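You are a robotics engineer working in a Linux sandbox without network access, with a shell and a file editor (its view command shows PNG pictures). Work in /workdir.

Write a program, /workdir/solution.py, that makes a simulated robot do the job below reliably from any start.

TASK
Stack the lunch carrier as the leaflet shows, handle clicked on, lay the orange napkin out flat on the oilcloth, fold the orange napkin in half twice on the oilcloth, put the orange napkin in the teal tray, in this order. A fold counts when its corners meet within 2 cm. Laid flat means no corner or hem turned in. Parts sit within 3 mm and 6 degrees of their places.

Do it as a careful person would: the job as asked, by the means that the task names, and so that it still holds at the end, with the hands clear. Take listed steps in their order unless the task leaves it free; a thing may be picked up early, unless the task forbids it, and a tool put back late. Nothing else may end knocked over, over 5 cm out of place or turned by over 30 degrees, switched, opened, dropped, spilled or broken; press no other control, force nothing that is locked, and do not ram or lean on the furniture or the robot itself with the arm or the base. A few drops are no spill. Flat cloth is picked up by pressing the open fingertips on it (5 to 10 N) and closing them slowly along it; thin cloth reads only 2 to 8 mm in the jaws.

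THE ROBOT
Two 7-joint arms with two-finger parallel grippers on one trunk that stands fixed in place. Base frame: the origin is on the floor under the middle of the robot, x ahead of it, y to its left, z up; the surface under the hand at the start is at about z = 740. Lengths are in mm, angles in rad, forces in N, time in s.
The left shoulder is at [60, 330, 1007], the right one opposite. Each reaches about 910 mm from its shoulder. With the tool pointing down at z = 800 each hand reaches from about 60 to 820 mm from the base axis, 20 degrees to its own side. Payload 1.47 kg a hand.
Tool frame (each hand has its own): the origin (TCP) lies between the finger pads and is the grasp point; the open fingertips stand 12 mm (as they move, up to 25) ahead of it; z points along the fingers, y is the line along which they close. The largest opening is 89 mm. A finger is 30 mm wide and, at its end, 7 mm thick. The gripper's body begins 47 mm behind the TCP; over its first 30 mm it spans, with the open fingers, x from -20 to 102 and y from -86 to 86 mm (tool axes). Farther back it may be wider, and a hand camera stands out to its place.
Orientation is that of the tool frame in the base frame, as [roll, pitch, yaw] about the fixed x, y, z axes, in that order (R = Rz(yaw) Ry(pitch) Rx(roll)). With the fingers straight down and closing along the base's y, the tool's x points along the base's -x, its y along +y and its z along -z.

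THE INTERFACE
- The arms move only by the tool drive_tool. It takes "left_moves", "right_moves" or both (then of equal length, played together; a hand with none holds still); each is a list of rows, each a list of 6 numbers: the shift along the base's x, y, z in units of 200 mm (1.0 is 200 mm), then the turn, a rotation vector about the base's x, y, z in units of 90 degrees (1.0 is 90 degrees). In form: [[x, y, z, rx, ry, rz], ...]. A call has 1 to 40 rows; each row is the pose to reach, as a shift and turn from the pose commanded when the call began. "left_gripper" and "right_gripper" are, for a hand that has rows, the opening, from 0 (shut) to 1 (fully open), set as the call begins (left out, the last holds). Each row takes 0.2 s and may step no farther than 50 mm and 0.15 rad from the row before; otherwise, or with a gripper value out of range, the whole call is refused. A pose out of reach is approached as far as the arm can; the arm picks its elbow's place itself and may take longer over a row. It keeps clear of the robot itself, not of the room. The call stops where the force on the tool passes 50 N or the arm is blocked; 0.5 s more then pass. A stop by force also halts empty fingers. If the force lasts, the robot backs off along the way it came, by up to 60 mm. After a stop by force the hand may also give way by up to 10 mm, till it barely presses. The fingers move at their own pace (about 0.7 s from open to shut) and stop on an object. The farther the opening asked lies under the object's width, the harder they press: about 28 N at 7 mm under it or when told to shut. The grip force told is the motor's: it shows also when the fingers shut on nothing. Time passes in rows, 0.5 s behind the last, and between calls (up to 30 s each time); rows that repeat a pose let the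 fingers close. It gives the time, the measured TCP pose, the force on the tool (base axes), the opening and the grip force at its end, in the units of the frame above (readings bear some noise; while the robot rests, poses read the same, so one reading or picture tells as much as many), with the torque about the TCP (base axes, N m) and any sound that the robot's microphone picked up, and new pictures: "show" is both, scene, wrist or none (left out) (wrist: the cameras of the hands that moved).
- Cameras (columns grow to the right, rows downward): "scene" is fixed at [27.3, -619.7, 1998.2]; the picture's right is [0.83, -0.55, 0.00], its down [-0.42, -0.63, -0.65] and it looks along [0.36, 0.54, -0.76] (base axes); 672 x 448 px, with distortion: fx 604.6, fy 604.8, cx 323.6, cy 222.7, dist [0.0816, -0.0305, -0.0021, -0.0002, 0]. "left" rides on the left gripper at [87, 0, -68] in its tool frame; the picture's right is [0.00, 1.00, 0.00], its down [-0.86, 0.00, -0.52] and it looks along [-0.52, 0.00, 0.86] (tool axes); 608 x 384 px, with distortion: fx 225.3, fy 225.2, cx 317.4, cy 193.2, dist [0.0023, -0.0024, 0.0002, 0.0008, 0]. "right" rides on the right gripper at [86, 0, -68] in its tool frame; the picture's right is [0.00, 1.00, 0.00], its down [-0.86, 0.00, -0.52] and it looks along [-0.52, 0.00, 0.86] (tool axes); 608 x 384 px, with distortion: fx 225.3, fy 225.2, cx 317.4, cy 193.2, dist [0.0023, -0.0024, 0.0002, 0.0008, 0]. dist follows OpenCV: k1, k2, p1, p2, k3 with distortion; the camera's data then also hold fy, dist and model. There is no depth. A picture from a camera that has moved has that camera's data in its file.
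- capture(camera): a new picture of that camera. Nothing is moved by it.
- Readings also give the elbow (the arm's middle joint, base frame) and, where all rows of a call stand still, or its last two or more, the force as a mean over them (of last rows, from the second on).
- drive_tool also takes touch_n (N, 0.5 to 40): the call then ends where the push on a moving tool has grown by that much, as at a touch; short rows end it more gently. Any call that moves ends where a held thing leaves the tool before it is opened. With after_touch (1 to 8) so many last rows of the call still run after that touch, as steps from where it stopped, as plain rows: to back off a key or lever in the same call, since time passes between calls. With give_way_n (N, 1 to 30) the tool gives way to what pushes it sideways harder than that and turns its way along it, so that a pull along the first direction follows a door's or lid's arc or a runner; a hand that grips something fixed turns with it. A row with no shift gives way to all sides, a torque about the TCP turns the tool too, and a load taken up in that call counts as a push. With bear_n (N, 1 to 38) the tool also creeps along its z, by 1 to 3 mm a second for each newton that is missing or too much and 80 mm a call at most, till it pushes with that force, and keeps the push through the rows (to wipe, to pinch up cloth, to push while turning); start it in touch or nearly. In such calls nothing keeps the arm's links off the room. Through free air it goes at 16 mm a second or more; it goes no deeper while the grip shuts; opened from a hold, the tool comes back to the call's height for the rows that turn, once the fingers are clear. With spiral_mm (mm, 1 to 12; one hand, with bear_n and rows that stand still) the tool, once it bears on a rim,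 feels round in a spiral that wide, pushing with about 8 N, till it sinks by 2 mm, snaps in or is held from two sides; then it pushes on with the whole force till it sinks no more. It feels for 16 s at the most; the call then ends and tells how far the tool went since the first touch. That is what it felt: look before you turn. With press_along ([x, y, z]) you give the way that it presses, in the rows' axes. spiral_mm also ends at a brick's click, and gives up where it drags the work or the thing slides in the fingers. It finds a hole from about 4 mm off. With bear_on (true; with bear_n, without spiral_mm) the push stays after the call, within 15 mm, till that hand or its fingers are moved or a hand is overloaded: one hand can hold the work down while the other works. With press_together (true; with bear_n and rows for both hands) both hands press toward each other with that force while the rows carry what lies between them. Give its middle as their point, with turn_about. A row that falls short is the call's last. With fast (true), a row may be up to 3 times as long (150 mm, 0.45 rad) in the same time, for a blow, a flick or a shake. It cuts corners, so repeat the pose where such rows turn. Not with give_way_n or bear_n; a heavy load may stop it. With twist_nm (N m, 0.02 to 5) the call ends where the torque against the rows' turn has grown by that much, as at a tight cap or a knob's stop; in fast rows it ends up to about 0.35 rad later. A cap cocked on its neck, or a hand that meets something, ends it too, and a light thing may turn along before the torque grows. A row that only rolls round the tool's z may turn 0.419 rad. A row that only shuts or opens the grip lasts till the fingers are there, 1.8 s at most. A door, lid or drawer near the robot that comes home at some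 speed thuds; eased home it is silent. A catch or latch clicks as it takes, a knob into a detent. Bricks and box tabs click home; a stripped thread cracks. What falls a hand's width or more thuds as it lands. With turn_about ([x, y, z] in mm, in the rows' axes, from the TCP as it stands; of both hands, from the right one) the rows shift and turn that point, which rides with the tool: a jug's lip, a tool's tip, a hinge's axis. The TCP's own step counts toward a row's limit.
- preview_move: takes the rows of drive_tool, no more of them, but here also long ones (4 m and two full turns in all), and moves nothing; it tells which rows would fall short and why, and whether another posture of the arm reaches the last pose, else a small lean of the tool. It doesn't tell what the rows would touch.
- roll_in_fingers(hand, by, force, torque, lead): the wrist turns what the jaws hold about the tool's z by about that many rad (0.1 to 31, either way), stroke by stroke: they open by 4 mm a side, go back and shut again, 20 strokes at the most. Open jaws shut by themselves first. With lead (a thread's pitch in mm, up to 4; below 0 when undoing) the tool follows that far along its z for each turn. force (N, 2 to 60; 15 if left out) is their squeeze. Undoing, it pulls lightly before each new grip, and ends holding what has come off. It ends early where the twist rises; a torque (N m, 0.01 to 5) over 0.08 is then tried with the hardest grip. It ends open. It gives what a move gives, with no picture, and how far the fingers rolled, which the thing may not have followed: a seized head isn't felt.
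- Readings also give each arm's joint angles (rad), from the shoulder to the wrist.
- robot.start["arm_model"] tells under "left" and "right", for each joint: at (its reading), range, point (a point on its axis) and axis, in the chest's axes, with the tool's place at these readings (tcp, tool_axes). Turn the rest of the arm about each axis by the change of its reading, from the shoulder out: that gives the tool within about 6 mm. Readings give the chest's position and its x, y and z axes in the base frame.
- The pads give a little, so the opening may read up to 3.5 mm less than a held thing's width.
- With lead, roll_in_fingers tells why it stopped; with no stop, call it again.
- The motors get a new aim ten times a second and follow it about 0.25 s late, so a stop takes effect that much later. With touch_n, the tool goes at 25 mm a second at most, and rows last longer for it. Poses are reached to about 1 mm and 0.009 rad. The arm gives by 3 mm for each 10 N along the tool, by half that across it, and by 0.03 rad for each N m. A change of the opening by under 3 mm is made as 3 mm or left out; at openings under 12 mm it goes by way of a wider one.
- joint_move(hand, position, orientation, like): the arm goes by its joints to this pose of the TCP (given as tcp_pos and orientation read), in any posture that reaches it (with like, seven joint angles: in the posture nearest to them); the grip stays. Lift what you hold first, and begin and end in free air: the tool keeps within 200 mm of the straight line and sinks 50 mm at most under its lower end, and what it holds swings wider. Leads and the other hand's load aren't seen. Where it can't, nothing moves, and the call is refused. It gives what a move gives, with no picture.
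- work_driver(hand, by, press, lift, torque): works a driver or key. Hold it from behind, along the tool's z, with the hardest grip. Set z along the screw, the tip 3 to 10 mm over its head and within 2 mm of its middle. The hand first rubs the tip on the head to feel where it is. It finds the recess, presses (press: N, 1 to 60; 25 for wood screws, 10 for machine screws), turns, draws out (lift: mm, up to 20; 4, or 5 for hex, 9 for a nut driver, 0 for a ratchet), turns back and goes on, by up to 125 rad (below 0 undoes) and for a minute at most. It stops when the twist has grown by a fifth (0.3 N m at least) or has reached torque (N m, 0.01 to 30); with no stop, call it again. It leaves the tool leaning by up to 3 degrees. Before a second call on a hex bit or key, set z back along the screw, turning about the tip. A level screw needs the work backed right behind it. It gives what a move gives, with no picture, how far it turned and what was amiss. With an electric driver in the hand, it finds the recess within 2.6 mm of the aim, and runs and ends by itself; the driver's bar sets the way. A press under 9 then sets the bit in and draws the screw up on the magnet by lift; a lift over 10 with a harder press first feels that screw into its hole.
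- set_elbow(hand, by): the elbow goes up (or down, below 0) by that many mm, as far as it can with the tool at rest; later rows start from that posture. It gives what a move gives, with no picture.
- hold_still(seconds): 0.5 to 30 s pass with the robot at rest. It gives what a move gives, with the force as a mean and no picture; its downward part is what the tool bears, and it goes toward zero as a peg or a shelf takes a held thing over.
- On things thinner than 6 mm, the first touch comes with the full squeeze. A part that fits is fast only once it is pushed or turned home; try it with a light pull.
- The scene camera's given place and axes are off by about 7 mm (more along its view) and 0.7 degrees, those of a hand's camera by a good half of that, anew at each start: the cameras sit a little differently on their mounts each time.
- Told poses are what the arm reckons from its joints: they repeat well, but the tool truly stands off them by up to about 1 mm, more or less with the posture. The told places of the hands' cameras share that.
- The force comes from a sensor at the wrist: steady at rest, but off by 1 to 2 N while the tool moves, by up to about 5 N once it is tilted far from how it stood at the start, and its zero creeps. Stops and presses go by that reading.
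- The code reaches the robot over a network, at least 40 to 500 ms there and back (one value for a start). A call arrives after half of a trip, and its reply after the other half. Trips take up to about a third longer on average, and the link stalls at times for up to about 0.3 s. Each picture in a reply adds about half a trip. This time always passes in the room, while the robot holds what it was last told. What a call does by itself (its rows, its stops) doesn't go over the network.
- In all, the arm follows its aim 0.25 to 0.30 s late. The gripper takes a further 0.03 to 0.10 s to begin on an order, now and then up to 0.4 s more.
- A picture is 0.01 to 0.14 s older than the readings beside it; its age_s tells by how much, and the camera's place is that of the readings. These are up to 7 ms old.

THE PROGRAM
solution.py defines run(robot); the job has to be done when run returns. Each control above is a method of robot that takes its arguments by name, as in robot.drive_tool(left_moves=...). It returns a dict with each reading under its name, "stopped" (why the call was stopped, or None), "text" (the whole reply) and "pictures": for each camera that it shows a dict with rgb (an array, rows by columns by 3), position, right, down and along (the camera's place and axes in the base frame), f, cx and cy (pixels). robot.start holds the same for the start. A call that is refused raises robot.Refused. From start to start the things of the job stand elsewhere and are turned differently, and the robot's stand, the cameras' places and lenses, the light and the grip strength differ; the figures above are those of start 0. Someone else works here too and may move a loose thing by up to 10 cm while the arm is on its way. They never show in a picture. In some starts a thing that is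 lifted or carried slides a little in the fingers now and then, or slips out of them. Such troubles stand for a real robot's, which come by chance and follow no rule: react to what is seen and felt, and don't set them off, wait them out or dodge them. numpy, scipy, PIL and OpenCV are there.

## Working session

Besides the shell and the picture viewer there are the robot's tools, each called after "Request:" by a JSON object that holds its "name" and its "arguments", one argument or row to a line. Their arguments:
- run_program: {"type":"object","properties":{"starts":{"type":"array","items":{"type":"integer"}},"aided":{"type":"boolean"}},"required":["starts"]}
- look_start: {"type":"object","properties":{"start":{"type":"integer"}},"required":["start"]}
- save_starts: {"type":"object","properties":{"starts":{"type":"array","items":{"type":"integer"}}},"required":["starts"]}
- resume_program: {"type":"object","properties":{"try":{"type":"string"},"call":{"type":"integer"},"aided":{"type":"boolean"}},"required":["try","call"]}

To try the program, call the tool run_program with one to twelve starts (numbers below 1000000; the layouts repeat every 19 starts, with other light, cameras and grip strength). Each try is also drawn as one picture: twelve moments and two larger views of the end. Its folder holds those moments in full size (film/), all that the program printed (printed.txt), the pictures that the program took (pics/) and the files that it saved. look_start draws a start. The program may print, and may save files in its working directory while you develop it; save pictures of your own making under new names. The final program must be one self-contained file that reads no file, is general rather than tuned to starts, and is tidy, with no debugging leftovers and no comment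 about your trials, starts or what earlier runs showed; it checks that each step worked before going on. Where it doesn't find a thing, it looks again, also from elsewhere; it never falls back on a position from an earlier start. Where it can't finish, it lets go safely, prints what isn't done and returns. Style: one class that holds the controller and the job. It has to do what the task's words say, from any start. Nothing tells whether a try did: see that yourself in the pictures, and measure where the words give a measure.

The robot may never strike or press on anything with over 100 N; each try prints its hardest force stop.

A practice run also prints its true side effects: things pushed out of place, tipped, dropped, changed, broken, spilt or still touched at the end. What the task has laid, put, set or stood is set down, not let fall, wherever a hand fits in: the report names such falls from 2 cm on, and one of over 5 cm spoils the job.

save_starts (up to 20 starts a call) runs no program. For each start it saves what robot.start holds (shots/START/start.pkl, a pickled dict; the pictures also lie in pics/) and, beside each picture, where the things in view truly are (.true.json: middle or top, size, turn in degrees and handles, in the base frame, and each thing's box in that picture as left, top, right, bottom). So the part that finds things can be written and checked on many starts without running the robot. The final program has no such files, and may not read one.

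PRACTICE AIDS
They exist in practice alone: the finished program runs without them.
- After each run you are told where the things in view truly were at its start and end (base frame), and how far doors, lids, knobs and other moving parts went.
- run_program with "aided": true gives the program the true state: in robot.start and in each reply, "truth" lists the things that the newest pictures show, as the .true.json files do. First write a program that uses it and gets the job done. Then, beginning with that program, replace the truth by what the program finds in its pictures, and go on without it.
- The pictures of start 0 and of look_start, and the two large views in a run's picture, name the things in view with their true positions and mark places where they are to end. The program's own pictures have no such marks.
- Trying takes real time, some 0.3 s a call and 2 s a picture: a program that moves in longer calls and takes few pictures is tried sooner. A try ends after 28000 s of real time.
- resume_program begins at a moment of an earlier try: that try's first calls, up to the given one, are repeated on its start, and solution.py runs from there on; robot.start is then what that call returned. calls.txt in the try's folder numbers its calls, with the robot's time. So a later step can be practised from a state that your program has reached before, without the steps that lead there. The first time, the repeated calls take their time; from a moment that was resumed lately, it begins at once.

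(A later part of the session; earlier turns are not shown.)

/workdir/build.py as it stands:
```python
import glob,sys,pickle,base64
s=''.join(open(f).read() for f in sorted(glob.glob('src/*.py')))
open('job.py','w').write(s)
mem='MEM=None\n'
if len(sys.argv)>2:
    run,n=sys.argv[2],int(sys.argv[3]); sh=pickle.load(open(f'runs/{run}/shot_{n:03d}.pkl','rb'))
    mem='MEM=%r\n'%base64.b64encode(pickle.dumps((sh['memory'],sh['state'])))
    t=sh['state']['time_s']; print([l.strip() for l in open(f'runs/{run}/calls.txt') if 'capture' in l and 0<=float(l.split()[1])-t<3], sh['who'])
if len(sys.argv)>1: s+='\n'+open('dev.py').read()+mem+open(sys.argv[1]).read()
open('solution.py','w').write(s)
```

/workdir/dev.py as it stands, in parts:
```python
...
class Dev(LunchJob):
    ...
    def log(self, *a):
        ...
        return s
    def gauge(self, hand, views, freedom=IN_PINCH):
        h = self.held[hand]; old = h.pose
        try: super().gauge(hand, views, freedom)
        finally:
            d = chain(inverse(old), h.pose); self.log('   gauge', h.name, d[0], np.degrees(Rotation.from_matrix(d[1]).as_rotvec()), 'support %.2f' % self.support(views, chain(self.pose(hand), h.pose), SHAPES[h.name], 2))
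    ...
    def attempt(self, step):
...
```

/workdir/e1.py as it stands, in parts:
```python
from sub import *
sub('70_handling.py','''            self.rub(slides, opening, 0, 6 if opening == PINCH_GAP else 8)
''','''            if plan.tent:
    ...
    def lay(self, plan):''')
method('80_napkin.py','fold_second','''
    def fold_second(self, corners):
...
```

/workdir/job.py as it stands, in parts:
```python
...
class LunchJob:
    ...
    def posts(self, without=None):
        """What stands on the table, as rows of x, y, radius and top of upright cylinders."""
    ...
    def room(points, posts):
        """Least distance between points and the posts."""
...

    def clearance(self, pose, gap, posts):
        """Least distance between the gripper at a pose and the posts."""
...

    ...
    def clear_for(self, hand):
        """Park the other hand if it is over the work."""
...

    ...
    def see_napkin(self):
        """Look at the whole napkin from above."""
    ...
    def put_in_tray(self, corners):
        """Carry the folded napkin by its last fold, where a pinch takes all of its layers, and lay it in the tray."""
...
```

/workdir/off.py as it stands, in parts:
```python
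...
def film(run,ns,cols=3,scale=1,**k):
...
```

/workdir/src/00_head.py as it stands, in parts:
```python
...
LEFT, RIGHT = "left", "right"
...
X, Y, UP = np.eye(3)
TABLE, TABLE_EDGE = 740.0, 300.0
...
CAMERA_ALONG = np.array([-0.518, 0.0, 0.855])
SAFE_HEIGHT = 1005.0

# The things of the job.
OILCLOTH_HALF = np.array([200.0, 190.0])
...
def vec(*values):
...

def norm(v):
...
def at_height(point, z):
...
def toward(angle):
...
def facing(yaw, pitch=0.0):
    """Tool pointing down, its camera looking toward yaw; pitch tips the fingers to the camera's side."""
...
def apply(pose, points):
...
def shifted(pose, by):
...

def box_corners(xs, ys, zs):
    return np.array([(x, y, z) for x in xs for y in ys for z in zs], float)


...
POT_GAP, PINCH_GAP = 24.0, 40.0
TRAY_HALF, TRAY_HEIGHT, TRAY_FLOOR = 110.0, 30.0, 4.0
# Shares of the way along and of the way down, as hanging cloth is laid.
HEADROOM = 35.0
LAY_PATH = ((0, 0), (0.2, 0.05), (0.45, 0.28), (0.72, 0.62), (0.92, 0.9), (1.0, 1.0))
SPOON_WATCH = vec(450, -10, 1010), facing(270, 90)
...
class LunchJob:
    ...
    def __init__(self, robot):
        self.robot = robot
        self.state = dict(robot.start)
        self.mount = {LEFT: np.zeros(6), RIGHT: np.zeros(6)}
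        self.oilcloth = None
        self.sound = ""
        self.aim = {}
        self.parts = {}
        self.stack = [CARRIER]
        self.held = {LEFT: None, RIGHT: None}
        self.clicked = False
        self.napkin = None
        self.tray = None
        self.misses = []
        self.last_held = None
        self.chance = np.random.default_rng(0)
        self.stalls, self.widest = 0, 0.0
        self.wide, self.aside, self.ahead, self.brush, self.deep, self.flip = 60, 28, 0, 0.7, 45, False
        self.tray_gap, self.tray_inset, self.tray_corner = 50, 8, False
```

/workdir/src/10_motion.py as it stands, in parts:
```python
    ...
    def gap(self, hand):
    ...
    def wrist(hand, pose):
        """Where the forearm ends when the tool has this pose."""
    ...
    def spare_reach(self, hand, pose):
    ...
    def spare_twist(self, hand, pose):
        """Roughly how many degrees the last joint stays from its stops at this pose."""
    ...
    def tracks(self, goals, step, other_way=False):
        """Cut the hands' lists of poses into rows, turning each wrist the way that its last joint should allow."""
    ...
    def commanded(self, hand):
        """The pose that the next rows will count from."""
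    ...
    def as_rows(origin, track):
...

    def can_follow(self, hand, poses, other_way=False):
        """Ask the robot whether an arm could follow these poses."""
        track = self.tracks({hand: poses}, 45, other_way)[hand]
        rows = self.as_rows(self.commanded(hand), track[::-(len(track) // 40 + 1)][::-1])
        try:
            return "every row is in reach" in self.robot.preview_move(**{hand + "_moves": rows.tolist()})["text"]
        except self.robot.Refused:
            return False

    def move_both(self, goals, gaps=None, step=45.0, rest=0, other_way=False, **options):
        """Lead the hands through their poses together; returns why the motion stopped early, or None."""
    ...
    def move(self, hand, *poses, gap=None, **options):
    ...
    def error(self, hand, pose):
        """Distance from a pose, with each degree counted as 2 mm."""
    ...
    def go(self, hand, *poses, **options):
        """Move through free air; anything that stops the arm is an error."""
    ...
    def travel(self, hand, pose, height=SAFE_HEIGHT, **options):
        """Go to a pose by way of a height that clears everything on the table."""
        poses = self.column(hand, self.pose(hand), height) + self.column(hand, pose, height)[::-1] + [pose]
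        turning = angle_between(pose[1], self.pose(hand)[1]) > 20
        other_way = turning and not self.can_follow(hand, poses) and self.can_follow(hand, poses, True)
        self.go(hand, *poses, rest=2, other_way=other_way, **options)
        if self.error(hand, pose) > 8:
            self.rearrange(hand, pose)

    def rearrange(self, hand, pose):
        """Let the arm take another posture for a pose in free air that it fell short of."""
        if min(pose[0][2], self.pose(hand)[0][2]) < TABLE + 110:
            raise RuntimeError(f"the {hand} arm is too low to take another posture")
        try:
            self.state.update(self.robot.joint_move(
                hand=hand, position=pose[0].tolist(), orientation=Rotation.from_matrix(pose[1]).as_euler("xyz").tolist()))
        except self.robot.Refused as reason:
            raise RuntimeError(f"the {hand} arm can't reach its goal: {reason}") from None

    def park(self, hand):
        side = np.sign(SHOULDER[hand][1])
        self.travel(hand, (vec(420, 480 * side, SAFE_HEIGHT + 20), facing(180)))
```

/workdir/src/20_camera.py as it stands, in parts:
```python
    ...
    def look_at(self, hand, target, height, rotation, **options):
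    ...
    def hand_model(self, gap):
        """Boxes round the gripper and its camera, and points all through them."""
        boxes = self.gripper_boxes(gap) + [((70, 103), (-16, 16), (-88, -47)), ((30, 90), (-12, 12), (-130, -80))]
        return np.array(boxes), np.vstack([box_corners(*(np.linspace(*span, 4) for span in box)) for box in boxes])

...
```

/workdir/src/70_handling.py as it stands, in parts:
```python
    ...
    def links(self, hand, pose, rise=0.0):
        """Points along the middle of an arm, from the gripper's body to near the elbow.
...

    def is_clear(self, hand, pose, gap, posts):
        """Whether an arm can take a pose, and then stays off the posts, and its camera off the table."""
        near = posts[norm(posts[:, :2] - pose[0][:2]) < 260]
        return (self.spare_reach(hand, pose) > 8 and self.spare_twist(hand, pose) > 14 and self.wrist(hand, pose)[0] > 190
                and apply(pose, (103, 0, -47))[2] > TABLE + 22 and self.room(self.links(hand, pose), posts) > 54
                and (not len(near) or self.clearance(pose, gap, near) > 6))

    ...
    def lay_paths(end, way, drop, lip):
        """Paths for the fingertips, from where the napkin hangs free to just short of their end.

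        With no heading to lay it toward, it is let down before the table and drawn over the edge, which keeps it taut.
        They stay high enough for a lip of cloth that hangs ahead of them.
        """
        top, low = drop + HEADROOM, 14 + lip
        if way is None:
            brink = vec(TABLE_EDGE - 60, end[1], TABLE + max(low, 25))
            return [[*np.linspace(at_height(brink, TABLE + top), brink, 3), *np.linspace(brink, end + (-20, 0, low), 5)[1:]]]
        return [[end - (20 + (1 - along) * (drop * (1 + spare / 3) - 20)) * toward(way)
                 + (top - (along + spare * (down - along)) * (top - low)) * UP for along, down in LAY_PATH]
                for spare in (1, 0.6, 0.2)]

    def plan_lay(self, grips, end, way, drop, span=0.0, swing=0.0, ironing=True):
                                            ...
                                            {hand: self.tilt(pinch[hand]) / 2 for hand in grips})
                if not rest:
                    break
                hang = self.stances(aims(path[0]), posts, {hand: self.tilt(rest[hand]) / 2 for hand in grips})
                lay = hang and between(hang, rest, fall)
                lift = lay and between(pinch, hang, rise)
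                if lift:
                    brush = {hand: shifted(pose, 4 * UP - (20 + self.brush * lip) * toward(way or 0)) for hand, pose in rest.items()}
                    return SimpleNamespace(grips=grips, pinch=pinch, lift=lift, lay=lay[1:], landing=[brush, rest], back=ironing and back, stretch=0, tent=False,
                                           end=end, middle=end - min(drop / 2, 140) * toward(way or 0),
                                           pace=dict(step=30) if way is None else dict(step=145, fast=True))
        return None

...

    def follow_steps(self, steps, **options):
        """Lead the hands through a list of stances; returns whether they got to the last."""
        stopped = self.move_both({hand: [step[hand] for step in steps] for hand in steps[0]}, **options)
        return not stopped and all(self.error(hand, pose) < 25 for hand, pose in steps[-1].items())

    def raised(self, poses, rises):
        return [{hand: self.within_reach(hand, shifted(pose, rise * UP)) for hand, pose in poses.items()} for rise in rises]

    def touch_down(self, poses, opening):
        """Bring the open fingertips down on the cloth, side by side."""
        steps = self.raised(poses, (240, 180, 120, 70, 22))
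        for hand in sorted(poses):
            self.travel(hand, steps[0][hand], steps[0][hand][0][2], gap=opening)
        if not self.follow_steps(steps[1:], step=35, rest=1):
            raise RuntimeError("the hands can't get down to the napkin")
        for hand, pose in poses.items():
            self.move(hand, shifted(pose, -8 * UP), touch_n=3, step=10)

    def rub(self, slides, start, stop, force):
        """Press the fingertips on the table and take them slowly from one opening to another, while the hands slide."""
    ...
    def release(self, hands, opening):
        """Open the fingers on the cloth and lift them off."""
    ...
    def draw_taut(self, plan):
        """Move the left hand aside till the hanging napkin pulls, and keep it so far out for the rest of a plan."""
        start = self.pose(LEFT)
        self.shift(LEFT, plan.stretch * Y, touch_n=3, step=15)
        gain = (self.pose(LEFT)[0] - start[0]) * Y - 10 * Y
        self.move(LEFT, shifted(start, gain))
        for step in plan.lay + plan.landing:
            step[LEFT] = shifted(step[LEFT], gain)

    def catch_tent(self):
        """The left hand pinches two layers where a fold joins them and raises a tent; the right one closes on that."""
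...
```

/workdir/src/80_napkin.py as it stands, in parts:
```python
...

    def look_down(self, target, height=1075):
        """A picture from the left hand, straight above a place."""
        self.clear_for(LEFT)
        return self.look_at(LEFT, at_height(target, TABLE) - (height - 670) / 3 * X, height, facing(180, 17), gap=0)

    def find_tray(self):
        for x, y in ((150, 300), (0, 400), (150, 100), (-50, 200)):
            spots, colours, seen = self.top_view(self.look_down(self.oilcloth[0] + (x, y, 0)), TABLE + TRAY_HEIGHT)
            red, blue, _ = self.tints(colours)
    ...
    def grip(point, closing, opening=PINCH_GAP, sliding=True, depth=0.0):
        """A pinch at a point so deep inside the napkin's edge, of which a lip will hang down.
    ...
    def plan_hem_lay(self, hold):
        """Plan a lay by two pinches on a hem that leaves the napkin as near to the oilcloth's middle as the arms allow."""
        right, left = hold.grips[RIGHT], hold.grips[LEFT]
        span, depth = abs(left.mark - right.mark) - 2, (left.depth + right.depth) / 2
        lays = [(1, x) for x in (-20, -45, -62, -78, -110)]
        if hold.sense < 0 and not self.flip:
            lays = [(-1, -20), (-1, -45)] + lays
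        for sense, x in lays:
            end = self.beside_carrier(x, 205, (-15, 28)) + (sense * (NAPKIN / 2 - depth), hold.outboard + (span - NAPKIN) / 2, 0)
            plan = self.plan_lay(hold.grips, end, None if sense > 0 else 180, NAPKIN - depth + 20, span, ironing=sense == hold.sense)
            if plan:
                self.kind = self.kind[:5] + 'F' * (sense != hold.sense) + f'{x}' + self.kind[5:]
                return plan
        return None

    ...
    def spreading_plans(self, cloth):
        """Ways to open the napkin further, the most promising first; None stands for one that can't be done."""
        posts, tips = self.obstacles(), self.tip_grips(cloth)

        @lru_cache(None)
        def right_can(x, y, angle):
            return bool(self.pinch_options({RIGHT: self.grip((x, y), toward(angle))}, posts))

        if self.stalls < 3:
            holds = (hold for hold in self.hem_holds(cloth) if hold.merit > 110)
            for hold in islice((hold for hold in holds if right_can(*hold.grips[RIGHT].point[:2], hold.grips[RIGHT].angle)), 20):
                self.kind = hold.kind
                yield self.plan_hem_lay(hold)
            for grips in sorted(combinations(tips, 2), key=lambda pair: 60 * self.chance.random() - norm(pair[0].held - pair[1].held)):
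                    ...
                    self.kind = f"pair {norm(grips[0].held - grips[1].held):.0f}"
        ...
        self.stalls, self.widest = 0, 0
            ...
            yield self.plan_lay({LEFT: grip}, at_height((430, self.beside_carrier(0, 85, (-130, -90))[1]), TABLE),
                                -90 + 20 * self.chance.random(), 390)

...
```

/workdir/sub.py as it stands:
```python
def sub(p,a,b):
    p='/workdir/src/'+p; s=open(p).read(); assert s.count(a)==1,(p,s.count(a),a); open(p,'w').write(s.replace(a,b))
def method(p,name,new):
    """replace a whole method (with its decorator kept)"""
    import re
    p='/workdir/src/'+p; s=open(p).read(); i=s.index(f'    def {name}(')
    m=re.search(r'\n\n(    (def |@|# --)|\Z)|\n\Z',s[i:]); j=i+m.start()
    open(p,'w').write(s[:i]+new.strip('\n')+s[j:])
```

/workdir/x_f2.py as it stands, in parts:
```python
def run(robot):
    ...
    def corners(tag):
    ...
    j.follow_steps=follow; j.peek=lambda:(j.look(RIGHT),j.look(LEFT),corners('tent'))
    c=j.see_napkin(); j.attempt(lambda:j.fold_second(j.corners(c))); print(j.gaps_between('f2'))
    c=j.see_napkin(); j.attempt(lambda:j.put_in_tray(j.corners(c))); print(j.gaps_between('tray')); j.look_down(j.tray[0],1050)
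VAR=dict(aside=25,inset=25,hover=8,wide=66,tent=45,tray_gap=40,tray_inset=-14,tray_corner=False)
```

```bash
cd /workdir; grep -h -B4 -A6 "was blocked\|passed its limit\|leant" runs/03[5-9]_*/log.txt runs/041_*/log.txt | grep -v "joints allow" | sed -e 's/  */ /g' | cut -c1-210 | head -70; grep -h "left the tool" runs/03[5-9]_*/log.txt runs/041_*/log.txt | sed -e 's/  */ /g' | cut -c1-110
```

```text
[124] draw_taut/shift l 3 [ 238.2 482.2 1075.2] F [0.2 0.1 0. ] gap 1.9 {'touch_n': 3} j [-0.4 -0.8 -0.1 2.4 -0.2 1.6 -2.4]
[125] lay/draw_taut l 1 [ 238. 470.9 1074.7] F [-0.1 0. 0. ] gap 1.9 j [-0.4 -0.9 -0.1 2.4 -0.1 1.6 -2.4]
[127] lay/follow_steps l 6 [595.9 474.4 793.8] F [-4.6 -1.3 24.8] gap 1.9 {'fast': True} j [-0.3 0.5 0.1 1.9 -0.1 0.7 -2.1]
[127] lay/follow_steps r 6 [588.9 153.2 781.6] F [0.2 0. 0. ] gap 2.7 {'fast': True} j [-2.1 -1.2 2.5 1. 0.7 1.1 -0.3]
[128] lay/follow_steps l 4 [618.5 476.6 793.5] F [0.1 1. 4.3] gap 1.9 STOP the force on the tool passed its limit at 55 N (the reading j [-0.3 0.5 0.1 1.8 -0.1 0.7 -2.1]
[128] lay/follow_steps r 4 [602.6 151.1 772.4] F [-0.3 -1.2 -0.8] gap 2.3 STOP the force on the tool passed its limit at 55 N (the reading j [-2.1 -1.2 2.5 0.9 0.7 1.2 -0.3]
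[128] text: stops so far: 1, the hardest at 55 N
[130] release/follow_steps l 2 [617.1 476.6 791.8] F [-0.3 -0.5 2.2] gap 44.1 j [-0.3 0.5 0.1 1.8 -0.1 0.7 -2.1]
[130] release/follow_steps r 2 [602.1 152.9 773.9] F [0.1 0. 0. ] gap 44.1 j [-2.1 -1.2 2.5 0.9 0.7 1.1 -0.3]
[130] text: stops so far: 1, the hardest at 55 N
[132] release/follow_steps l 6 [ 617. 477.1 1003.4] F [0.2 0.6 0.2] gap 44.1 j [-0.3 0.3 0.1 1.6 -0. 1.2 -2.1]
[132] release/follow_steps r 6 [581.5 134.4 985. ] F [ 0.3 0.1 -0.1] gap 44.1 j [-2.1 -1. 2.3 0.7 0.7 1.5 -0.2]
--
[558] rub/press l 2 [569.5 146.7 768.4] F [ 0.8 -2.4 6.3] gap 1.6 {'bear_n': 6, 'press_along': [0, 0, -1]} j [-0.4 1.6 1.6 1.2 -1.2 1.9 -2.2]
[558] rub/press r 2 [345.7 140.4 765.6] F [-0.8 -2. 7.1] gap 2.4 {'bear_n': 6, 'press_along': [0, 0, -1]} j [-1.7 -0.6 2.7 1.9 0.4 0.7 0.8]
[566] lay/follow_steps l 32 [ 243.7 346.9 1065.9] F [ 0.1 0.5 -0.3] gap 1.6 j [-1.9 1.5 2.5 2.4 -0.5 2. -0.6]
[566] lay/follow_steps r 32 [ 239.2 125.1 1064.9] F [-0.8 -0.5 -0.2] gap 2.0 j [-1.3 -0.1 2.5 1.6 0. 1.5 -0.4]
[569] lay/follow_steps l 23 [244.7 345.8 813.8] F [0.6 0.6 0.1] gap 1.6 STOP the arm was blocked; the commanded pose is now the measured j [-2.3 2. 1.7 2.9 -1.2 2. -0.8]
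[569] lay/follow_steps r 23 [242. 124.7 812.3] F [ 0.2 -1. -0.8] gap 2.0 STOP the arm was blocked; the commanded pose is now the measured j [-1.4 -0.4 2.6 2.1 0.2 0.8 -0.5]
[569] text: the left forearm leant on something, up to 17 N | stops so far: 1
[573] lay/follow_steps l 13 [571.8 346.6 772.7] F [-0.2 0.6 1. ] gap 1.6 j [-1.3 1.7 1.6 2. -1.5 1.5 -0.9]
[573] lay/follow_steps r 13 [569. 124.9 770.7] F [-0.6 -0.4 -0.2] gap 2.0 j [-2.1 -1.1 2.6 1. 0.4 1.2 -0.9]
[573] text: the left forearm leant on something, up to 5 N | stops so far: 1
[575] release/follow_steps l 2 [571.4 346.7 773.4] F [ 0.2 0.6 -0.1] gap 43.6 j [-1.3 1.7 1.6 2. -1.5 1.5 -0.9]
[575] release/follow_steps r 2 [566.9 125. 771.2] F [-0.1 -0.4 -0.3] gap 43.6 j [-2.1 -1.1 2.6 1. 0.4 1.2 -0.9]
[575] text: stops so far: 1
[578] release/follow_steps l 10 [ 572. 346. 1005.5] F [ 0.4 0.6 -0.1] gap 43.6 j [-1.2 1.4 2. 1.7 -1.1 1.8 -0.8]
[578] release/follow_steps r 10 [ 542.5 103.6 1003.4] F [-0.9 -0.8 -0.2] gap 43.6 j [-2.2 -0.8 2.6 0.8 0.3 1.7 -0.9]
[578] text: stops so far: 1
[210] lay/follow_steps l 7 [653.9 359.4 777.5] F [-0.1 0.1 0.3] gap 0.0 {'fast': True} STOP the held thing lef
[210] lay/follow_steps r 7 [618.1 182.7 781.3] F [0.8 0. 0.4] gap 2.3 {'fast': True} STOP the held thing left 
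[744] lay/follow_steps l 27 [610. 420.6 842.6] F [-0.2 0.5 -0.5] gap 2.1 STOP the held thing left the tool; th
[744] lay/follow_steps r 27 [486.3 275.7 841.5] F [0.1 0.3 0.9] gap 0.0 STOP the held thing left the tool; the
[360] lay/follow_steps l 27 [ 241. 416.6 1077.9] F [-0.1 -0.5 -0.1] gap 0.0 STOP the held thing left the tool;
[360] lay/follow_steps r 27 [ 247.1 198.6 1074. ] F [ 0.2 0.2 -0.7] gap 2.0 STOP the held thing left the tool;
[598] lay/follow_steps l 30 [ 438.5 378.7 1105. ] F [ 0. -0.4 0.2] gap 0.0 STOP the held thing left the tool; 
[340] draw_taut/shift l 10 [ 242.2 463. 1078.6] F [-0.2 -0.1 -0.2] gap 0.0 {'touch_n': 3} STOP the held thing 
```

```bash
cd /workdir; cp -r src bak/src_042; cat > tmp/e.py <<'E'
from sub import *
sub('00_head.py','SAFE_HEIGHT = 1005.0\n','SAFE_HEIGHT = 1005.0\nEASY_JOINTS = (0.0, -0.5, 0.0, 2.2, 0.0, 1.3, 0.0)\n')
sub('00_head.py','''# Shares of the way along and of the way down, as hanging cloth is laid.
HEADROOM = 35.0
''','''HEADROOM, HOVERS = 35.0, (240, 180, 120, 70, 22)
# Shares of the way along and of the way down, as hanging cloth is laid.
''')
sub('00_head.py','''def box_corners(''','''def poses_between(a, b):
    """Closely spaced poses on the straight way from one pose to another."""
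    change = Rotation.from_matrix(b[1] @ a[1].T).as_rotvec()
    return [(a[0] + share * (b[0] - a[0]), Rotation.from_rotvec(share * change).as_matrix() @ a[1])
            for share in np.linspace(0, 1, 2 + int(norm(b[0] - a[0]) / 20 + norm(change) / 0.15))]


def box_corners(''')
sub('00_head.py',"self.wide, self.aside, self.ahead, self.brush, self.deep, self.flip = 60, 28, 0, 0.7, 45, False","self.wide, self.aside, self.brush, self.deep, self.hover, self.tent, self.inset = 66, 25, 0.7, 29, 8, 45, 25")
method('10_motion.py','can_follow','''
    def can_follow(self, goals, other_way=False):
        """Ask the robot whether the hands could follow these lists of poses together."""
        rows = {hand + "_moves": self.as_rows(self.commanded(hand), track[::-(len(track) // 40 + 1)][::-1]).tolist()
                for hand, track in self.tracks(goals, 45, other_way).items()}
        try:
            self.preview = self.robot.preview_move(**rows)["text"]
            return self.preview.count("every row is in reach") == len(rows)
        except self.robot.Refused as e:
            self.preview = str(e)
            return False
''')
sub('10_motion.py','not self.can_follow(hand, poses) and self.can_follow(hand, poses, True)','not self.can_follow({hand: poses}) and self.can_follow({hand: poses}, True)')
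method('10_motion.py','rearrange','''
    def rearrange(self, hand, pose):
        """Let the arm take its easiest posture for a pose in free air."""
        if min(pose[0][2], self.pose(hand)[0][2]) < TABLE + 110:
            raise RuntimeError(f"the {hand} arm is too low to take another posture")
        orientation = Rotation.from_matrix(pose[1]).as_euler("xyz").tolist()
        self.state.update(self.robot.joint_move(hand=hand, position=pose[0].tolist(), orientation=orientation,
                                                like=list(EASY_JOINTS)))

    def unwind(self, hand):
        """Bring an elbow that has wandered aside back up, away from the table and the other arm."""
        if abs(self.state[hand + "_joint angles"][2]) > 0.45:
            self.attempt(lambda: self.rearrange(hand, self.pose(hand)))
''')
sub('10_motion.py','''        self.travel(hand, (vec(420, 480 * side, SAFE_HEIGHT + 20), facing(180)))''','''        self.travel(hand, (vec(420, 480 * side, SAFE_HEIGHT + 20), facing(180)))
        self.unwind(hand)''')
sub('20_camera.py','''box_corners(*(np.linspace(*span, 4) for span in box)) for box in boxes])''','''box_corners(*(np.linspace(a, b, max(int(abs(b - a) / 18), 1) + 2) for a, b in box))
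                                           for box in boxes])''')
method('80_napkin.py','look_down','''
    def look_down(self, target, height=1075):
        """A picture from the left hand, straight above a place."""
        self.clear_for(LEFT)
        view = self.look_at(LEFT, at_height(target, TABLE) - (height - 670) / 3 * X, height, facing(180, 17), gap=0)
        self.unwind(LEFT)
        return view
''')
method('70_handling.py','is_clear','''
    def misses_posts(self, hand, pose, gap, posts, margin):
        near = posts[(norm(posts[:, :2] - pose[0][:2]) < 260) & (posts[:, 3] > pose[0][2] - 60)]
        return (self.room(self.links(hand, pose), posts) > 46 + margin
                and (not len(near) or self.clearance(pose, gap, near) > margin))

    def is_clear(self, hand, pose, gap, posts):
        """Whether an arm can take a pose, and then stays off the posts, and its camera off the table."""
        return (self.spare_reach(hand, pose) > 8 and self.spare_twist(hand, pose) > 14 and self.wrist(hand, pose)[0] > 190
                and apply(pose, (103, 0, -47))[2] > TABLE + 22 and self.misses_posts(hand, pose, gap, posts, 9))

    def is_safe(self, plan, posts):
        """Whether the arms can follow a whole plan, and stay off the posts all the way."""
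        approach, retreat = self.raised(plan.pinch, HOVERS), self.raised(plan.landing[-1], HOVERS[::-1])
        carry, opening = plan.lift + plan.lay + plan.landing, plan.grips[LEFT].opening + 4
        legs = (approach, opening), (carry, 0), (plan.lift[-1:] + plan.shortcut[:1], 0), (retreat, opening)
        return (all(self.misses_posts(hand, pose, gap, posts, 5) for steps, gap in legs for a, b in zip(steps, steps[1:])
                    for hand in a for pose in poses_between(a[hand], b[hand]))
                and self.can_follow(self.by_hand(approach + carry)))

    @staticmethod
    def by_hand(steps):
        return {hand: [step[hand] for step in steps] for hand in steps[0]}
''')
sub('70_handling.py','''            brink = vec(TABLE_EDGE - 60, end[1], TABLE + max(low, 25))
            return [[*np.linspace(at_height(brink, TABLE + top), brink, 3), *np.linspace(brink, end + (-20, 0, low), 5)[1:]]]''','''            brink = vec(TABLE_EDGE - 60, end[1], TABLE + max(low, 25))
            return [[at_height(brink + 120 * X, TABLE + top), *np.linspace(at_height(brink, TABLE + top), brink, 3),
                     *np.linspace(brink, end + (-20, 0, low), 8)[1:]]]''')
sub('70_handling.py','''                    return SimpleNamespace(grips=grips, pinch=pinch, lift=lift, lay=lay[1:], landing=[brush, rest], back=ironing and back, stretch=0, tent=False,
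                                           end=end, middle=end - min(drop / 2, 140) * toward(way or 0),
                                           pace=dict(step=30) if way is None else dict(step=145, fast=True))
''','''                    plan = SimpleNamespace(grips=grips, pinch=pinch, lift=lift, lay=lay[1:], landing=[brush, rest], back=ironing and back, stretch=0, tent=False,
                                           shortcut=lay[6 if way is None else 1:],
                                           end=end, middle=end - min(drop / 2, 140) * toward(way or 0),
                                           pace=dict(step=30) if way is None else dict(step=145, fast=True))
                    if self.is_safe(plan, posts):
                        return plan
''')
method('70_handling.py','follow_steps','''
    def follow_steps(self, steps, **options):
        """Lead the hands through a list of stances, also past a slip; returns whether they got to the last."""
        for _ in range(3):
            stopped = self.move_both(self.by_hand(steps), **options)
            if "left the tool" not in (stopped or ""):
                break
            steps = steps[np.argmin([self.error(LEFT, step[LEFT]) for step in steps]):]
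        return not stopped and all(self.error(hand, pose) < 25 for hand, pose in steps[-1].items())
''')
method('70_handling.py','touch_down','''
    def touch_down(self, poses, opening):
        """Bring the open fingertips down on the cloth, side by side."""
        if not self.follow_steps(self.raised(poses, HOVERS), gaps=dict.fromkeys(poses, opening), step=40, rest=1):
            raise RuntimeError("the hands can't get down to the napkin")
        for hand, pose in poses.items():
            self.move(hand, shifted(pose, -8 * UP), touch_n=3, step=10)
''')
sub('70_handling.py','''        for step in plan.lay + plan.landing:''','''        for step in plan.lay + plan.landing:''')
method('70_handling.py','lay','''
    def carry(self, plan):
        """Hang the pinched napkin up and bring it down again; with a hold lost, it doesn't leave the table."""
        def holding():
            return all(self.gap(hand) > 0.9 for hand in plan.grips)

        hung = self.follow_steps(plan.lift, step=35, rest=6)
        if hung and holding() and plan.stretch:
            self.draw_taut(plan)
        laid = hung and holding() and self.follow_steps(plan.lay, rest=1, **plan.pace)
        if not laid:
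            self.follow_steps(plan.shortcut, step=25)
        if not (self.follow_steps(plan.landing, step=12, rest=1) and laid and holding()):
            raise RuntimeError("the napkin couldn't be laid down as planned")

    def lay(self, plan):
        """Carry out a plan: pinch the napkin, hang it up, lay it down, smooth the pinches out and let go."""
        slides = {hand: grip.held - grip.point for hand, grip in plan.grips.items()}
        opening, misses = plan.grips[LEFT].opening, self.misses
        self.misses = misses + [grip.point for grip in plan.grips.values()]
        try:
            self.touch_down(plan.pinch, opening)
            if plan.tent:
                self.catch_tent()
            else:
                self.rub(slides, opening, 0, 6)
            missed = [grip.point for hand, grip in plan.grips.items() if not 1.3 < self.gap(hand) < 30]
            self.misses = missed and misses + missed
            if missed:
                self.rub({hand: -slide for hand, slide in slides.items()}, 0, opening + 2, 3)
                raise RuntimeError("the fingers didn't get a good hold of the napkin")
            self.carry(plan)
            if plan.back:
                self.rub(plan.back, 0, opening + 2, 3)
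            else:
                opening = PINCH_GAP
        finally:
            self.release(plan.grips, opening)
''')
sub('80_napkin.py','''        if hold.sense < 0 and not self.flip:
            lays = [(-1, -20), (-1, -45)] + lays
        for sense, x in lays:''','''        if hold.sense < 0:
            lays = [(-1, -20), (-1, -45)]
        for sense, x in lays:''')
sub('80_napkin.py',"-90 + 20 * self.chance.random(), 390)","-100 + 15 * self.chance.random(), 390)")
sub('dev.py','''    def gauge(''','''    def can_follow(self, goals, other_way=False):
        ok = super().can_follow(goals, other_way)
        if not ok or len(goals) > 1: self.log('   preview', ok, self.kind, self.preview[:330].replace('\\n', ' | '))
        return ok
    def rearrange(self, hand, pose):
        a = np.array(self.state[hand + '_joint angles']); super().rearrange(hand, pose); self.log('   rearrange', hand, a, np.array(self.state[hand + '_joint angles']))
    def gauge(''') if False else None
E
python tmp/e.py
python - <<'E'
s=open('/workdir/dev.py').read()
s=s.replace('''    def gauge(''','''    def can_follow(self, goals, other_way=False):
        ok = super().can_follow(goals, other_way)
        if not ok or len(goals) > 1: self.log('   preview', ok, self.kind, self.preview[:330].replace('\\n', ' | '))
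        return ok
    def rearrange(self, hand, pose):
        a = np.array(self.state[hand + '_joint angles']); super().rearrange(hand, pose); self.log('   rearrange', hand, a, np.array(self.state[hand + '_joint angles']))
    def gauge(''',1)
open('/workdir/dev.py','w').write(s)
E
grep -rh "in reach" runs/*/printed.txt runs/*/log.txt 2>/dev/null | head -3; python build.py x_f2.py 029_start6 2
```

```text
{'stopped': None, 'text': 'every row is in reach', 'every row is in reach': ''}
['221 366.2 s capture'] see_napkin/look_down/look_at
```

Request:
{"name": "resume_program", "arguments": {
  "try": "029_start6",
  "call": 221,
  "aided": true
}}

```text
start 6: the program ran to its end; ended at 401 s after 23 calls; force stops 0; side effects: none; picture: runs/043_start6/film.png
truly, at the start (base frame, mm): lunch carrier middle [548.0, -13.0, 835.0], turned -88.0 degrees; red lunch pot middle [391.0, -13.0, 767.0], turned -91.0 degrees; yellow lunch pot middle [700.0, -21.0, 767.0], turned -85.0 degrees; carrier lid middle [385.0, -178.0, 754.0], turned -93.0 degrees; lunch spoon middle [677.0, -214.0, 746.0], turned 94.0 degrees; carrier handle middle [663.0, -146.0, 755.0], turned 8.0 degrees; orange napkin middle [472.0, 577.0, 762.0], its own corners [[507.0, 579.0, 741.0], [477.0, 460.0, 741.0], [522.0, 566.0, 766.0], [403.0, 708.0, 754.0]], 20% lying open; oilcloth top [540.0, 270.0, 740.0], turned -90.0 degrees; lunch tray top [690.0, 590.0, 744.0], turned -90.0 degrees; red stave middle [568.0, -317.0, 814.0], turned -90.0 degrees; blue stave middle [614.0, -317.0, 814.0], turned -90.0 degrees
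truly, at the end (base frame, mm): lunch carrier middle [548.0, -13.0, 835.0], turned -88.0 degrees; red lunch pot middle [391.0, -13.0, 767.0], turned -91.0 degrees; yellow lunch pot middle [700.0, -21.0, 767.0], turned -85.0 degrees; carrier lid middle [385.0, -178.0, 754.0], turned -93.0 degrees; lunch spoon middle [677.0, -214.0, 746.0], turned 94.0 degrees; carrier handle middle [663.0, -146.0, 755.0], turned 8.0 degrees; orange napkin middle [667.0, 583.0, 753.0], its own corners [[584.0, 629.0, 774.0], [586.0, 624.0, 768.0], [584.0, 509.0, 746.0], [598.0, 543.0, 747.0]], 28% lying open; oilcloth top [540.0, 270.0, 740.0], turned -90.0 degrees; lunch tray top [690.0, 590.0, 744.0], turned -90.0 degrees; white stave middle [568.0, -473.0, 814.0], turned -90.0 degrees; blue stave middle [568.0, -395.0, 814.0], turned -90.0 degrees; tension hoop middle [444.0, -383.0, 748.0], turned -60.0 degrees; white stave middle [614.0, -395.0, 814.0], turned -90.0 degrees; red stave middle [568.0, -317.0, 814.0], turned -90.0 degrees; teal tray middle [690.0, 590.0, 755.0], turned -90.0 degrees; blue stave middle [614.0, -317.0, 814.0], turned -90.0 degrees
f2  !the hands can't get at the napkin d [4,11,308,311,316,319] top 756 open 0.5 [[-111,176,1],[-118,168,4],[-121,-142,1],[-118,-139,1]]
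down [[-4, 53, 15], [-2, 48, 10], [-4, -67, -13], [10, -34, -11]] [-158.   -6.  -17.] 2.1 44.3
tray  l2.1/0 d [8,36,84,91,117,123] top 778 open 0.28 [[44,359,34],[46,354,28],[44,239,6],[58,273,7]]
```

```bash
cd /workdir; J=1 W=400 ./lg 043_start6 | head -12
```

```text
[368] look_at/travel l 3 [397.1 280.4 1100.8] F [0. 0.3 0. ] gap 0.0 j [0.3 -0.7 -0.1 2.4 -0.1 1.2 0.3]
[368] LOOK 000 left see_napkin/look_down/look_at
[368] preview False hem 298/1.0 25,25 0,0 c2 every row is in reach
[368] TROUBLE the hands can't get at the napkin
[368] FOLD f2 !the hands can't get at the napkin d [4,11,308,311,316,319] top 756 open 0.5 [[-111,176,1],[-118,168,4],[-121,-142,1],[-118,-139,1]]
[370] look_at/travel l 3 [402.3 283.6 1100.6] F [0. 0.1 0. ] gap 0.0 j [0.3 -0.7 -0.1 2.3 -0.1 1.2 0.2]
[370] LOOK 001 left see_napkin/look_down/look_at
[376] follow/follow_steps l 24 [565.1 281.8 786.3] F [0.2 0.2 -0.2] gap 39.9 j [0.1 0.4 0. 2.1 -0. 0.7 1.6]
[378] lay/touch_down l 4 [565.3 281.2 765.7] F [0.1 0.3 0.7] gap 39.9 {'touch_n': 3} STOP the force on the tool changed by as much as was asked; the j [0.1 0.4 -0. 2.1 -0. 0.6 1.6]
[379] rub/press l 2 [566.3 281.3 765.2] F [-1.5 0.5 6.9] gap 40.3 {'bear_n': 6, 'press_along': [0, 0, -1]} j [0.1 0.4 -0. 2.1 -0. 0.6 1.6]
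[380] rub/press l 2 [560.2 281.5 765.5] F [0.4 -0.3 4. ] gap 26.9 {'bear_n': 6, 'press_along': [0, 0, -1]} j [0.1 0.4 -0. 2.1 -0. 0.6 1.6]
[381] rub/press l 2 [554.5 282.1 766.2] F [1.6 0.4 6.1] gap 13.2 {'bear_n': 6, 'press_along': [0, 0, -1]} j [0.1 0.4 -0. 2.1 -0. 0.6 1.6]
```

```bash
cd /workdir; python - <<'E'
from sub import *
sub('10_motion.py','return self.preview.count("every row is in reach") == len(rows)','return "every row is in reach" in self.preview')
s=open('x_f2.py').read()
s=s.replace("    c=j.see_napkin(); j.attempt(lambda:j.put_in_tray(j.corners(c)))","    c=j.see_napkin()\n    if c.mask.sum()*4>0.36*310**2: return\n    j.attempt(lambda:j.put_in_tray(j.corners(c)))")
open('x_f2.py','w').write(s)
E
python build.py x_f2.py 029_start6 2
```

```text
['221 366.2 s capture'] see_napkin/look_down/look_at
```

Request:
{"name": "resume_program", "arguments": {
  "try": "029_start6",
  "call": 221,
  "aided": true
}}

```text
start 6: the program ran to its end; ended at 460 s after 49 calls; force stops 0; side effects: none; picture: runs/044_start6/film.png
truly, at the start (base frame, mm): lunch carrier middle [548.0, -13.0, 835.0], turned -88.0 degrees; red lunch pot middle [391.0, -13.0, 767.0], turned -91.0 degrees; yellow lunch pot middle [700.0, -21.0, 767.0], turned -85.0 degrees; carrier lid middle [385.0, -178.0, 754.0], turned -93.0 degrees; lunch spoon middle [677.0, -214.0, 746.0], turned 94.0 degrees; carrier handle middle [663.0, -146.0, 755.0], turned 8.0 degrees; orange napkin middle [472.0, 577.0, 762.0], its own corners [[507.0, 579.0, 741.0], [477.0, 460.0, 741.0], [522.0, 566.0, 766.0], [403.0, 708.0, 754.0]], 20% lying open; oilcloth top [540.0, 270.0, 740.0], turned -90.0 degrees; lunch tray top [690.0, 590.0, 744.0], turned -90.0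 degrees; red stave middle [568.0, -317.0, 814.0], turned -90.0 degrees; blue stave middle [614.0, -317.0, 814.0], turned -90.0 degrees
truly, at the end (base frame, mm): lunch carrier middle [548.0, -13.0, 835.0], turned -88.0 degrees; red lunch pot middle [391.0, -13.0, 767.0], turned -91.0 degrees; yellow lunch pot middle [700.0, -21.0, 767.0], turned -85.0 degrees; carrier lid middle [385.0, -178.0, 754.0], turned -93.0 degrees; lunch spoon middle [677.0, -214.0, 746.0], turned 94.0 degrees; carrier handle middle [663.0, -146.0, 755.0], turned 8.0 degrees; orange napkin middle [692.0, 597.0, 751.0], its own corners [[606.0, 532.0, 745.0], [606.0, 529.0, 746.0], [651.0, 526.0, 745.0], [640.0, 535.0, 745.0]], 25% lying open; oilcloth top [540.0, 270.0, 740.0], turned -90.0 degrees; lunch tray top [690.0, 590.0, 744.0], turned -90.0 degrees; white stave middle [568.0, -473.0, 814.0], turned -90.0 degrees; blue stave middle [568.0, -395.0, 814.0], turned -90.0 degrees; tension hoop middle [444.0, -383.0, 748.0], turned -60.0 degrees; white stave middle [614.0, -395.0, 814.0], turned -90.0 degrees; red stave middle [568.0, -317.0, 814.0], turned -90.0 degrees; teal tray middle [690.0, 590.0, 755.0], turned -90.0 degrees; blue stave middle [614.0, -317.0, 814.0], turned -90.0 degrees
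tent [[8, 149, -1], [0, 141, 2], [-5, -146, -1], [-3, -143, -1]] [-102.    1.  -70.] 3.6 66.4
down [[-2, 2, 0], [1, -2, 3], [4, -4, -1], [-2, 4, -1]] [-117. -132.  -32.] 3.6 2.7
f2  l4.4/25 d [4,4,8,8,8,10] top 760 open 0.25 [[-120,-63,2],[-120,-66,5],[-113,-68,1],[-119,-59,1]]
down [[-17, 0, -1], [-17, -3, 2], [22, -4, -1], [11, 6, -1]] [-117.  -53.  -31.] 4.4 43.7
tray  l4.8/1 d [3,14,34,34,45,45] top 772 open 0.25 [[66,262,5],[66,259,6],[111,256,5],[100,265,5]]
```

```bash
cd /workdir; python - <<'E'
from off import *
film('044_start6',[0,1,2,3,4],cols=3)
E
W=170 ./lg 044_start6 | cut -c1-170 | head -60
```

```text
[368] look_at/travel l 3 [397.1 280.4 1100.5] F [0. 0.3 0. ] gap 0.0
[368] LOOK 000 left see_napkin/look_down/look_at
[368] preview True hem 298/1.0 25,25 0,0 c2 every row is in reach
[376] follow/follow_steps l 29 [544.2 283.2 790. ] F [-0.1 -0.1 -0.4] gap 39.9
[376] follow/follow_steps r 29 [443.5 284.3 790.2] F [1.4 -1.1 0.3] gap 39.3
[378] lay/touch_down l 4 [543.8 283.3 769.4] F [0.1 0.2 0.5] gap 39.9 {'touch_n': 3} STOP the force on the tool changed by as much as was asked; the
[380] lay/touch_down r 4 [443.4 284.4 769.8] F [1.1 -0.9 1.3] gap 39.7 {'touch_n': 3} STOP the force on the tool changed by as much as was asked; the
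[380] catch_tent/shift r 1 [442.9 283.9 777.3] F [0.8 -0.5 -0.1] gap 66.4
[381] rub/press l 2 [544.7 282.2 768.8] F [-2.1 -0.2 7.1] gap 40.3 {'bear_n': 6, 'press_along': [0, 0, -1]}
[383] rub/press l 2 [545.6 281.6 770. ] F [0.6 -0.9 5.4] gap 26.9 {'bear_n': 6, 'press_along': [0, 0, -1]}
[384] rub/press l 2 [545.3 281.6 770.1] F [-0.3 -0.9 7.1] gap 13.2 {'bear_n': 6, 'press_along': [0, 0, -1]}
[390] rub/press l 2 [545.1 281.9 769.9] F [-1. -0.5 6. ] gap 4.4 {'bear_n': 6, 'press_along': [0, 0, -1]}
[392] catch_tent/shift l 8 [543.5 283.3 811.3] F [0.1 0.2 -0.3] gap 3.6
[392] LOOK 001 right lay/catch_tent/<lambda>
[392] LOOK 002 left lay/catch_tent/<lambda>
[394] catch_tent/set_gap r 1 [442.9 284.2 777.6] F [1. -0.6 0. ] gap 39.7
[395] catch_tent/set_gap r 1 [442.9 284.2 777.6] F [0.9 -0.5 0.1] gap 20.4
[396] catch_tent/set_gap r 1 [443.3 284.2 777.7] F [1. -0.6 1.2] gap 2.7
[403] follow/follow_steps l 29 [360. 335.2 957.5] F [0.1 0.4 0.2] gap 3.1
[403] follow/follow_steps r 29 [360.1 234.1 957.7] F [0.2 0. 1.2] gap 2.7
[409] follow/follow_steps l 26 [529.5 335. 782.2] F [-0.1 0.5 0.4] gap 3.1
[409] follow/follow_steps r 26 [529.3 235.8 781.4] F [-0.4 0.3 2.8] gap 2.7
[410] follow/follow_steps l 4 [549.4 335.9 774. ] F [-0.8 0.8 2.2] gap 3.6
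[410] follow/follow_steps r 4 [549.9 236.8 774.8] F [-1.2 0.1 5.8] gap 2.7
[412] follow/follow_steps l 2 [549.4 335.9 774.1] F [0. 0.3 -0.3] gap 43.7
[412] follow/follow_steps r 2 [550. 236.3 774.8] F [0.2 0.3 1.5] gap 43.7
[414] follow/follow_steps l 10 [549.3 335.7 1004.7] F [-0.4 0.6 -0.2] gap 43.7
[414] follow/follow_steps r 10 [542.2 227.2 1004.9] F [0. 0.6 1.2] gap 43.7
[414] FOLD f2 l4.4/25 d [4,4,8,8,8,10] top 760 open 0.25 [[-120,-63,2],[-120,-66,5],[-113,-68,1],[-119,-59,1]]
[419] park/travel r 18 [420. -480.5 1024.9] F [0.3 -0.3 0.6] gap 43.7
[422] rearrange right [-2.1 0.9 2.1 2.1 -0.7 1.6 0.2] [-0. -0.3 -0.3 2.2 -0.1 1.3 -0.3]
[427] look_at/travel l 19 [379.8 284.8 1100.1] F [0.4 0.3 0.1] gap 0.0
[427] LOOK 003 left see_napkin/look_down/look_at
[433] follow/follow_steps l 24 [558.8 285.6 786.1] F [0.1 0.2 -0.1] gap 39.9
[435] lay/touch_down l 3 [559. 286.2 767. ] F [0.3 0.4 0.9] gap 39.9 {'touch_n': 3} STOP the force on the tool changed by as much as was asked; the
[436] rub/press l 2 [559.3 286.2 766.5] F [0. 0.3 5.4] gap 39.9 {'bear_n': 6, 'press_along': [0, 0, -1]}
[437] rub/press l 2 [552.9 285.5 766.4] F [0.1 0.5 4.5] gap 26.5 {'bear_n': 6, 'press_along': [0, 0, -1]}
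[438] rub/press l 2 [547.4 285.2 767.1] F [1.4 0.3 5.4] gap 10.7 {'bear_n': 6, 'press_along': [0, 0, -1]}
[440] rub/press l 2 [540.6 284.5 767.1] F [1.5 0.2 5.3] gap 4.8 {'bear_n': 6, 'press_along': [0, 0, -1]}
[444] follow/follow_steps l 20 [544.4 586.1 951.4] F [0.3 0.3 -0.3] gap 4.4
[448] follow/follow_steps l 13 [725.5 581.8 794.7] F [-0.2 0.2 0. ] gap 4.4
[449] follow/follow_steps l 6 [745.7 581.6 776.3] F [-0.2 0.5 0.7] gap 4.4
[450] follow/follow_steps l 2 [745.6 581.7 776.1] F [0. 0.4 -0.2] gap 43.3
[453] follow/follow_steps l 10 [707.9 568.5 1004.1] F [-0.2 0.8 0.2] gap 43.3
[453] FOLD tray l4.8/1 d [3,14,34,34,45,45] top 772 open 0.25 [[66,262,5],[66,259,6],[111,256,5],[100,265,5]]
[458] look_at/travel l 18 [601.5 587.9 1050. ] F [0. 0.6 -0.2] gap 0.0
[458] LOOK 004 left run/look_down/look_at
[460] rearrange left [-1.4 0.4 1.1 1.6 -0.3 1.1 -0.3] [-0.5 0.2 -0. 1.6 0.2 1. -0.6]
```

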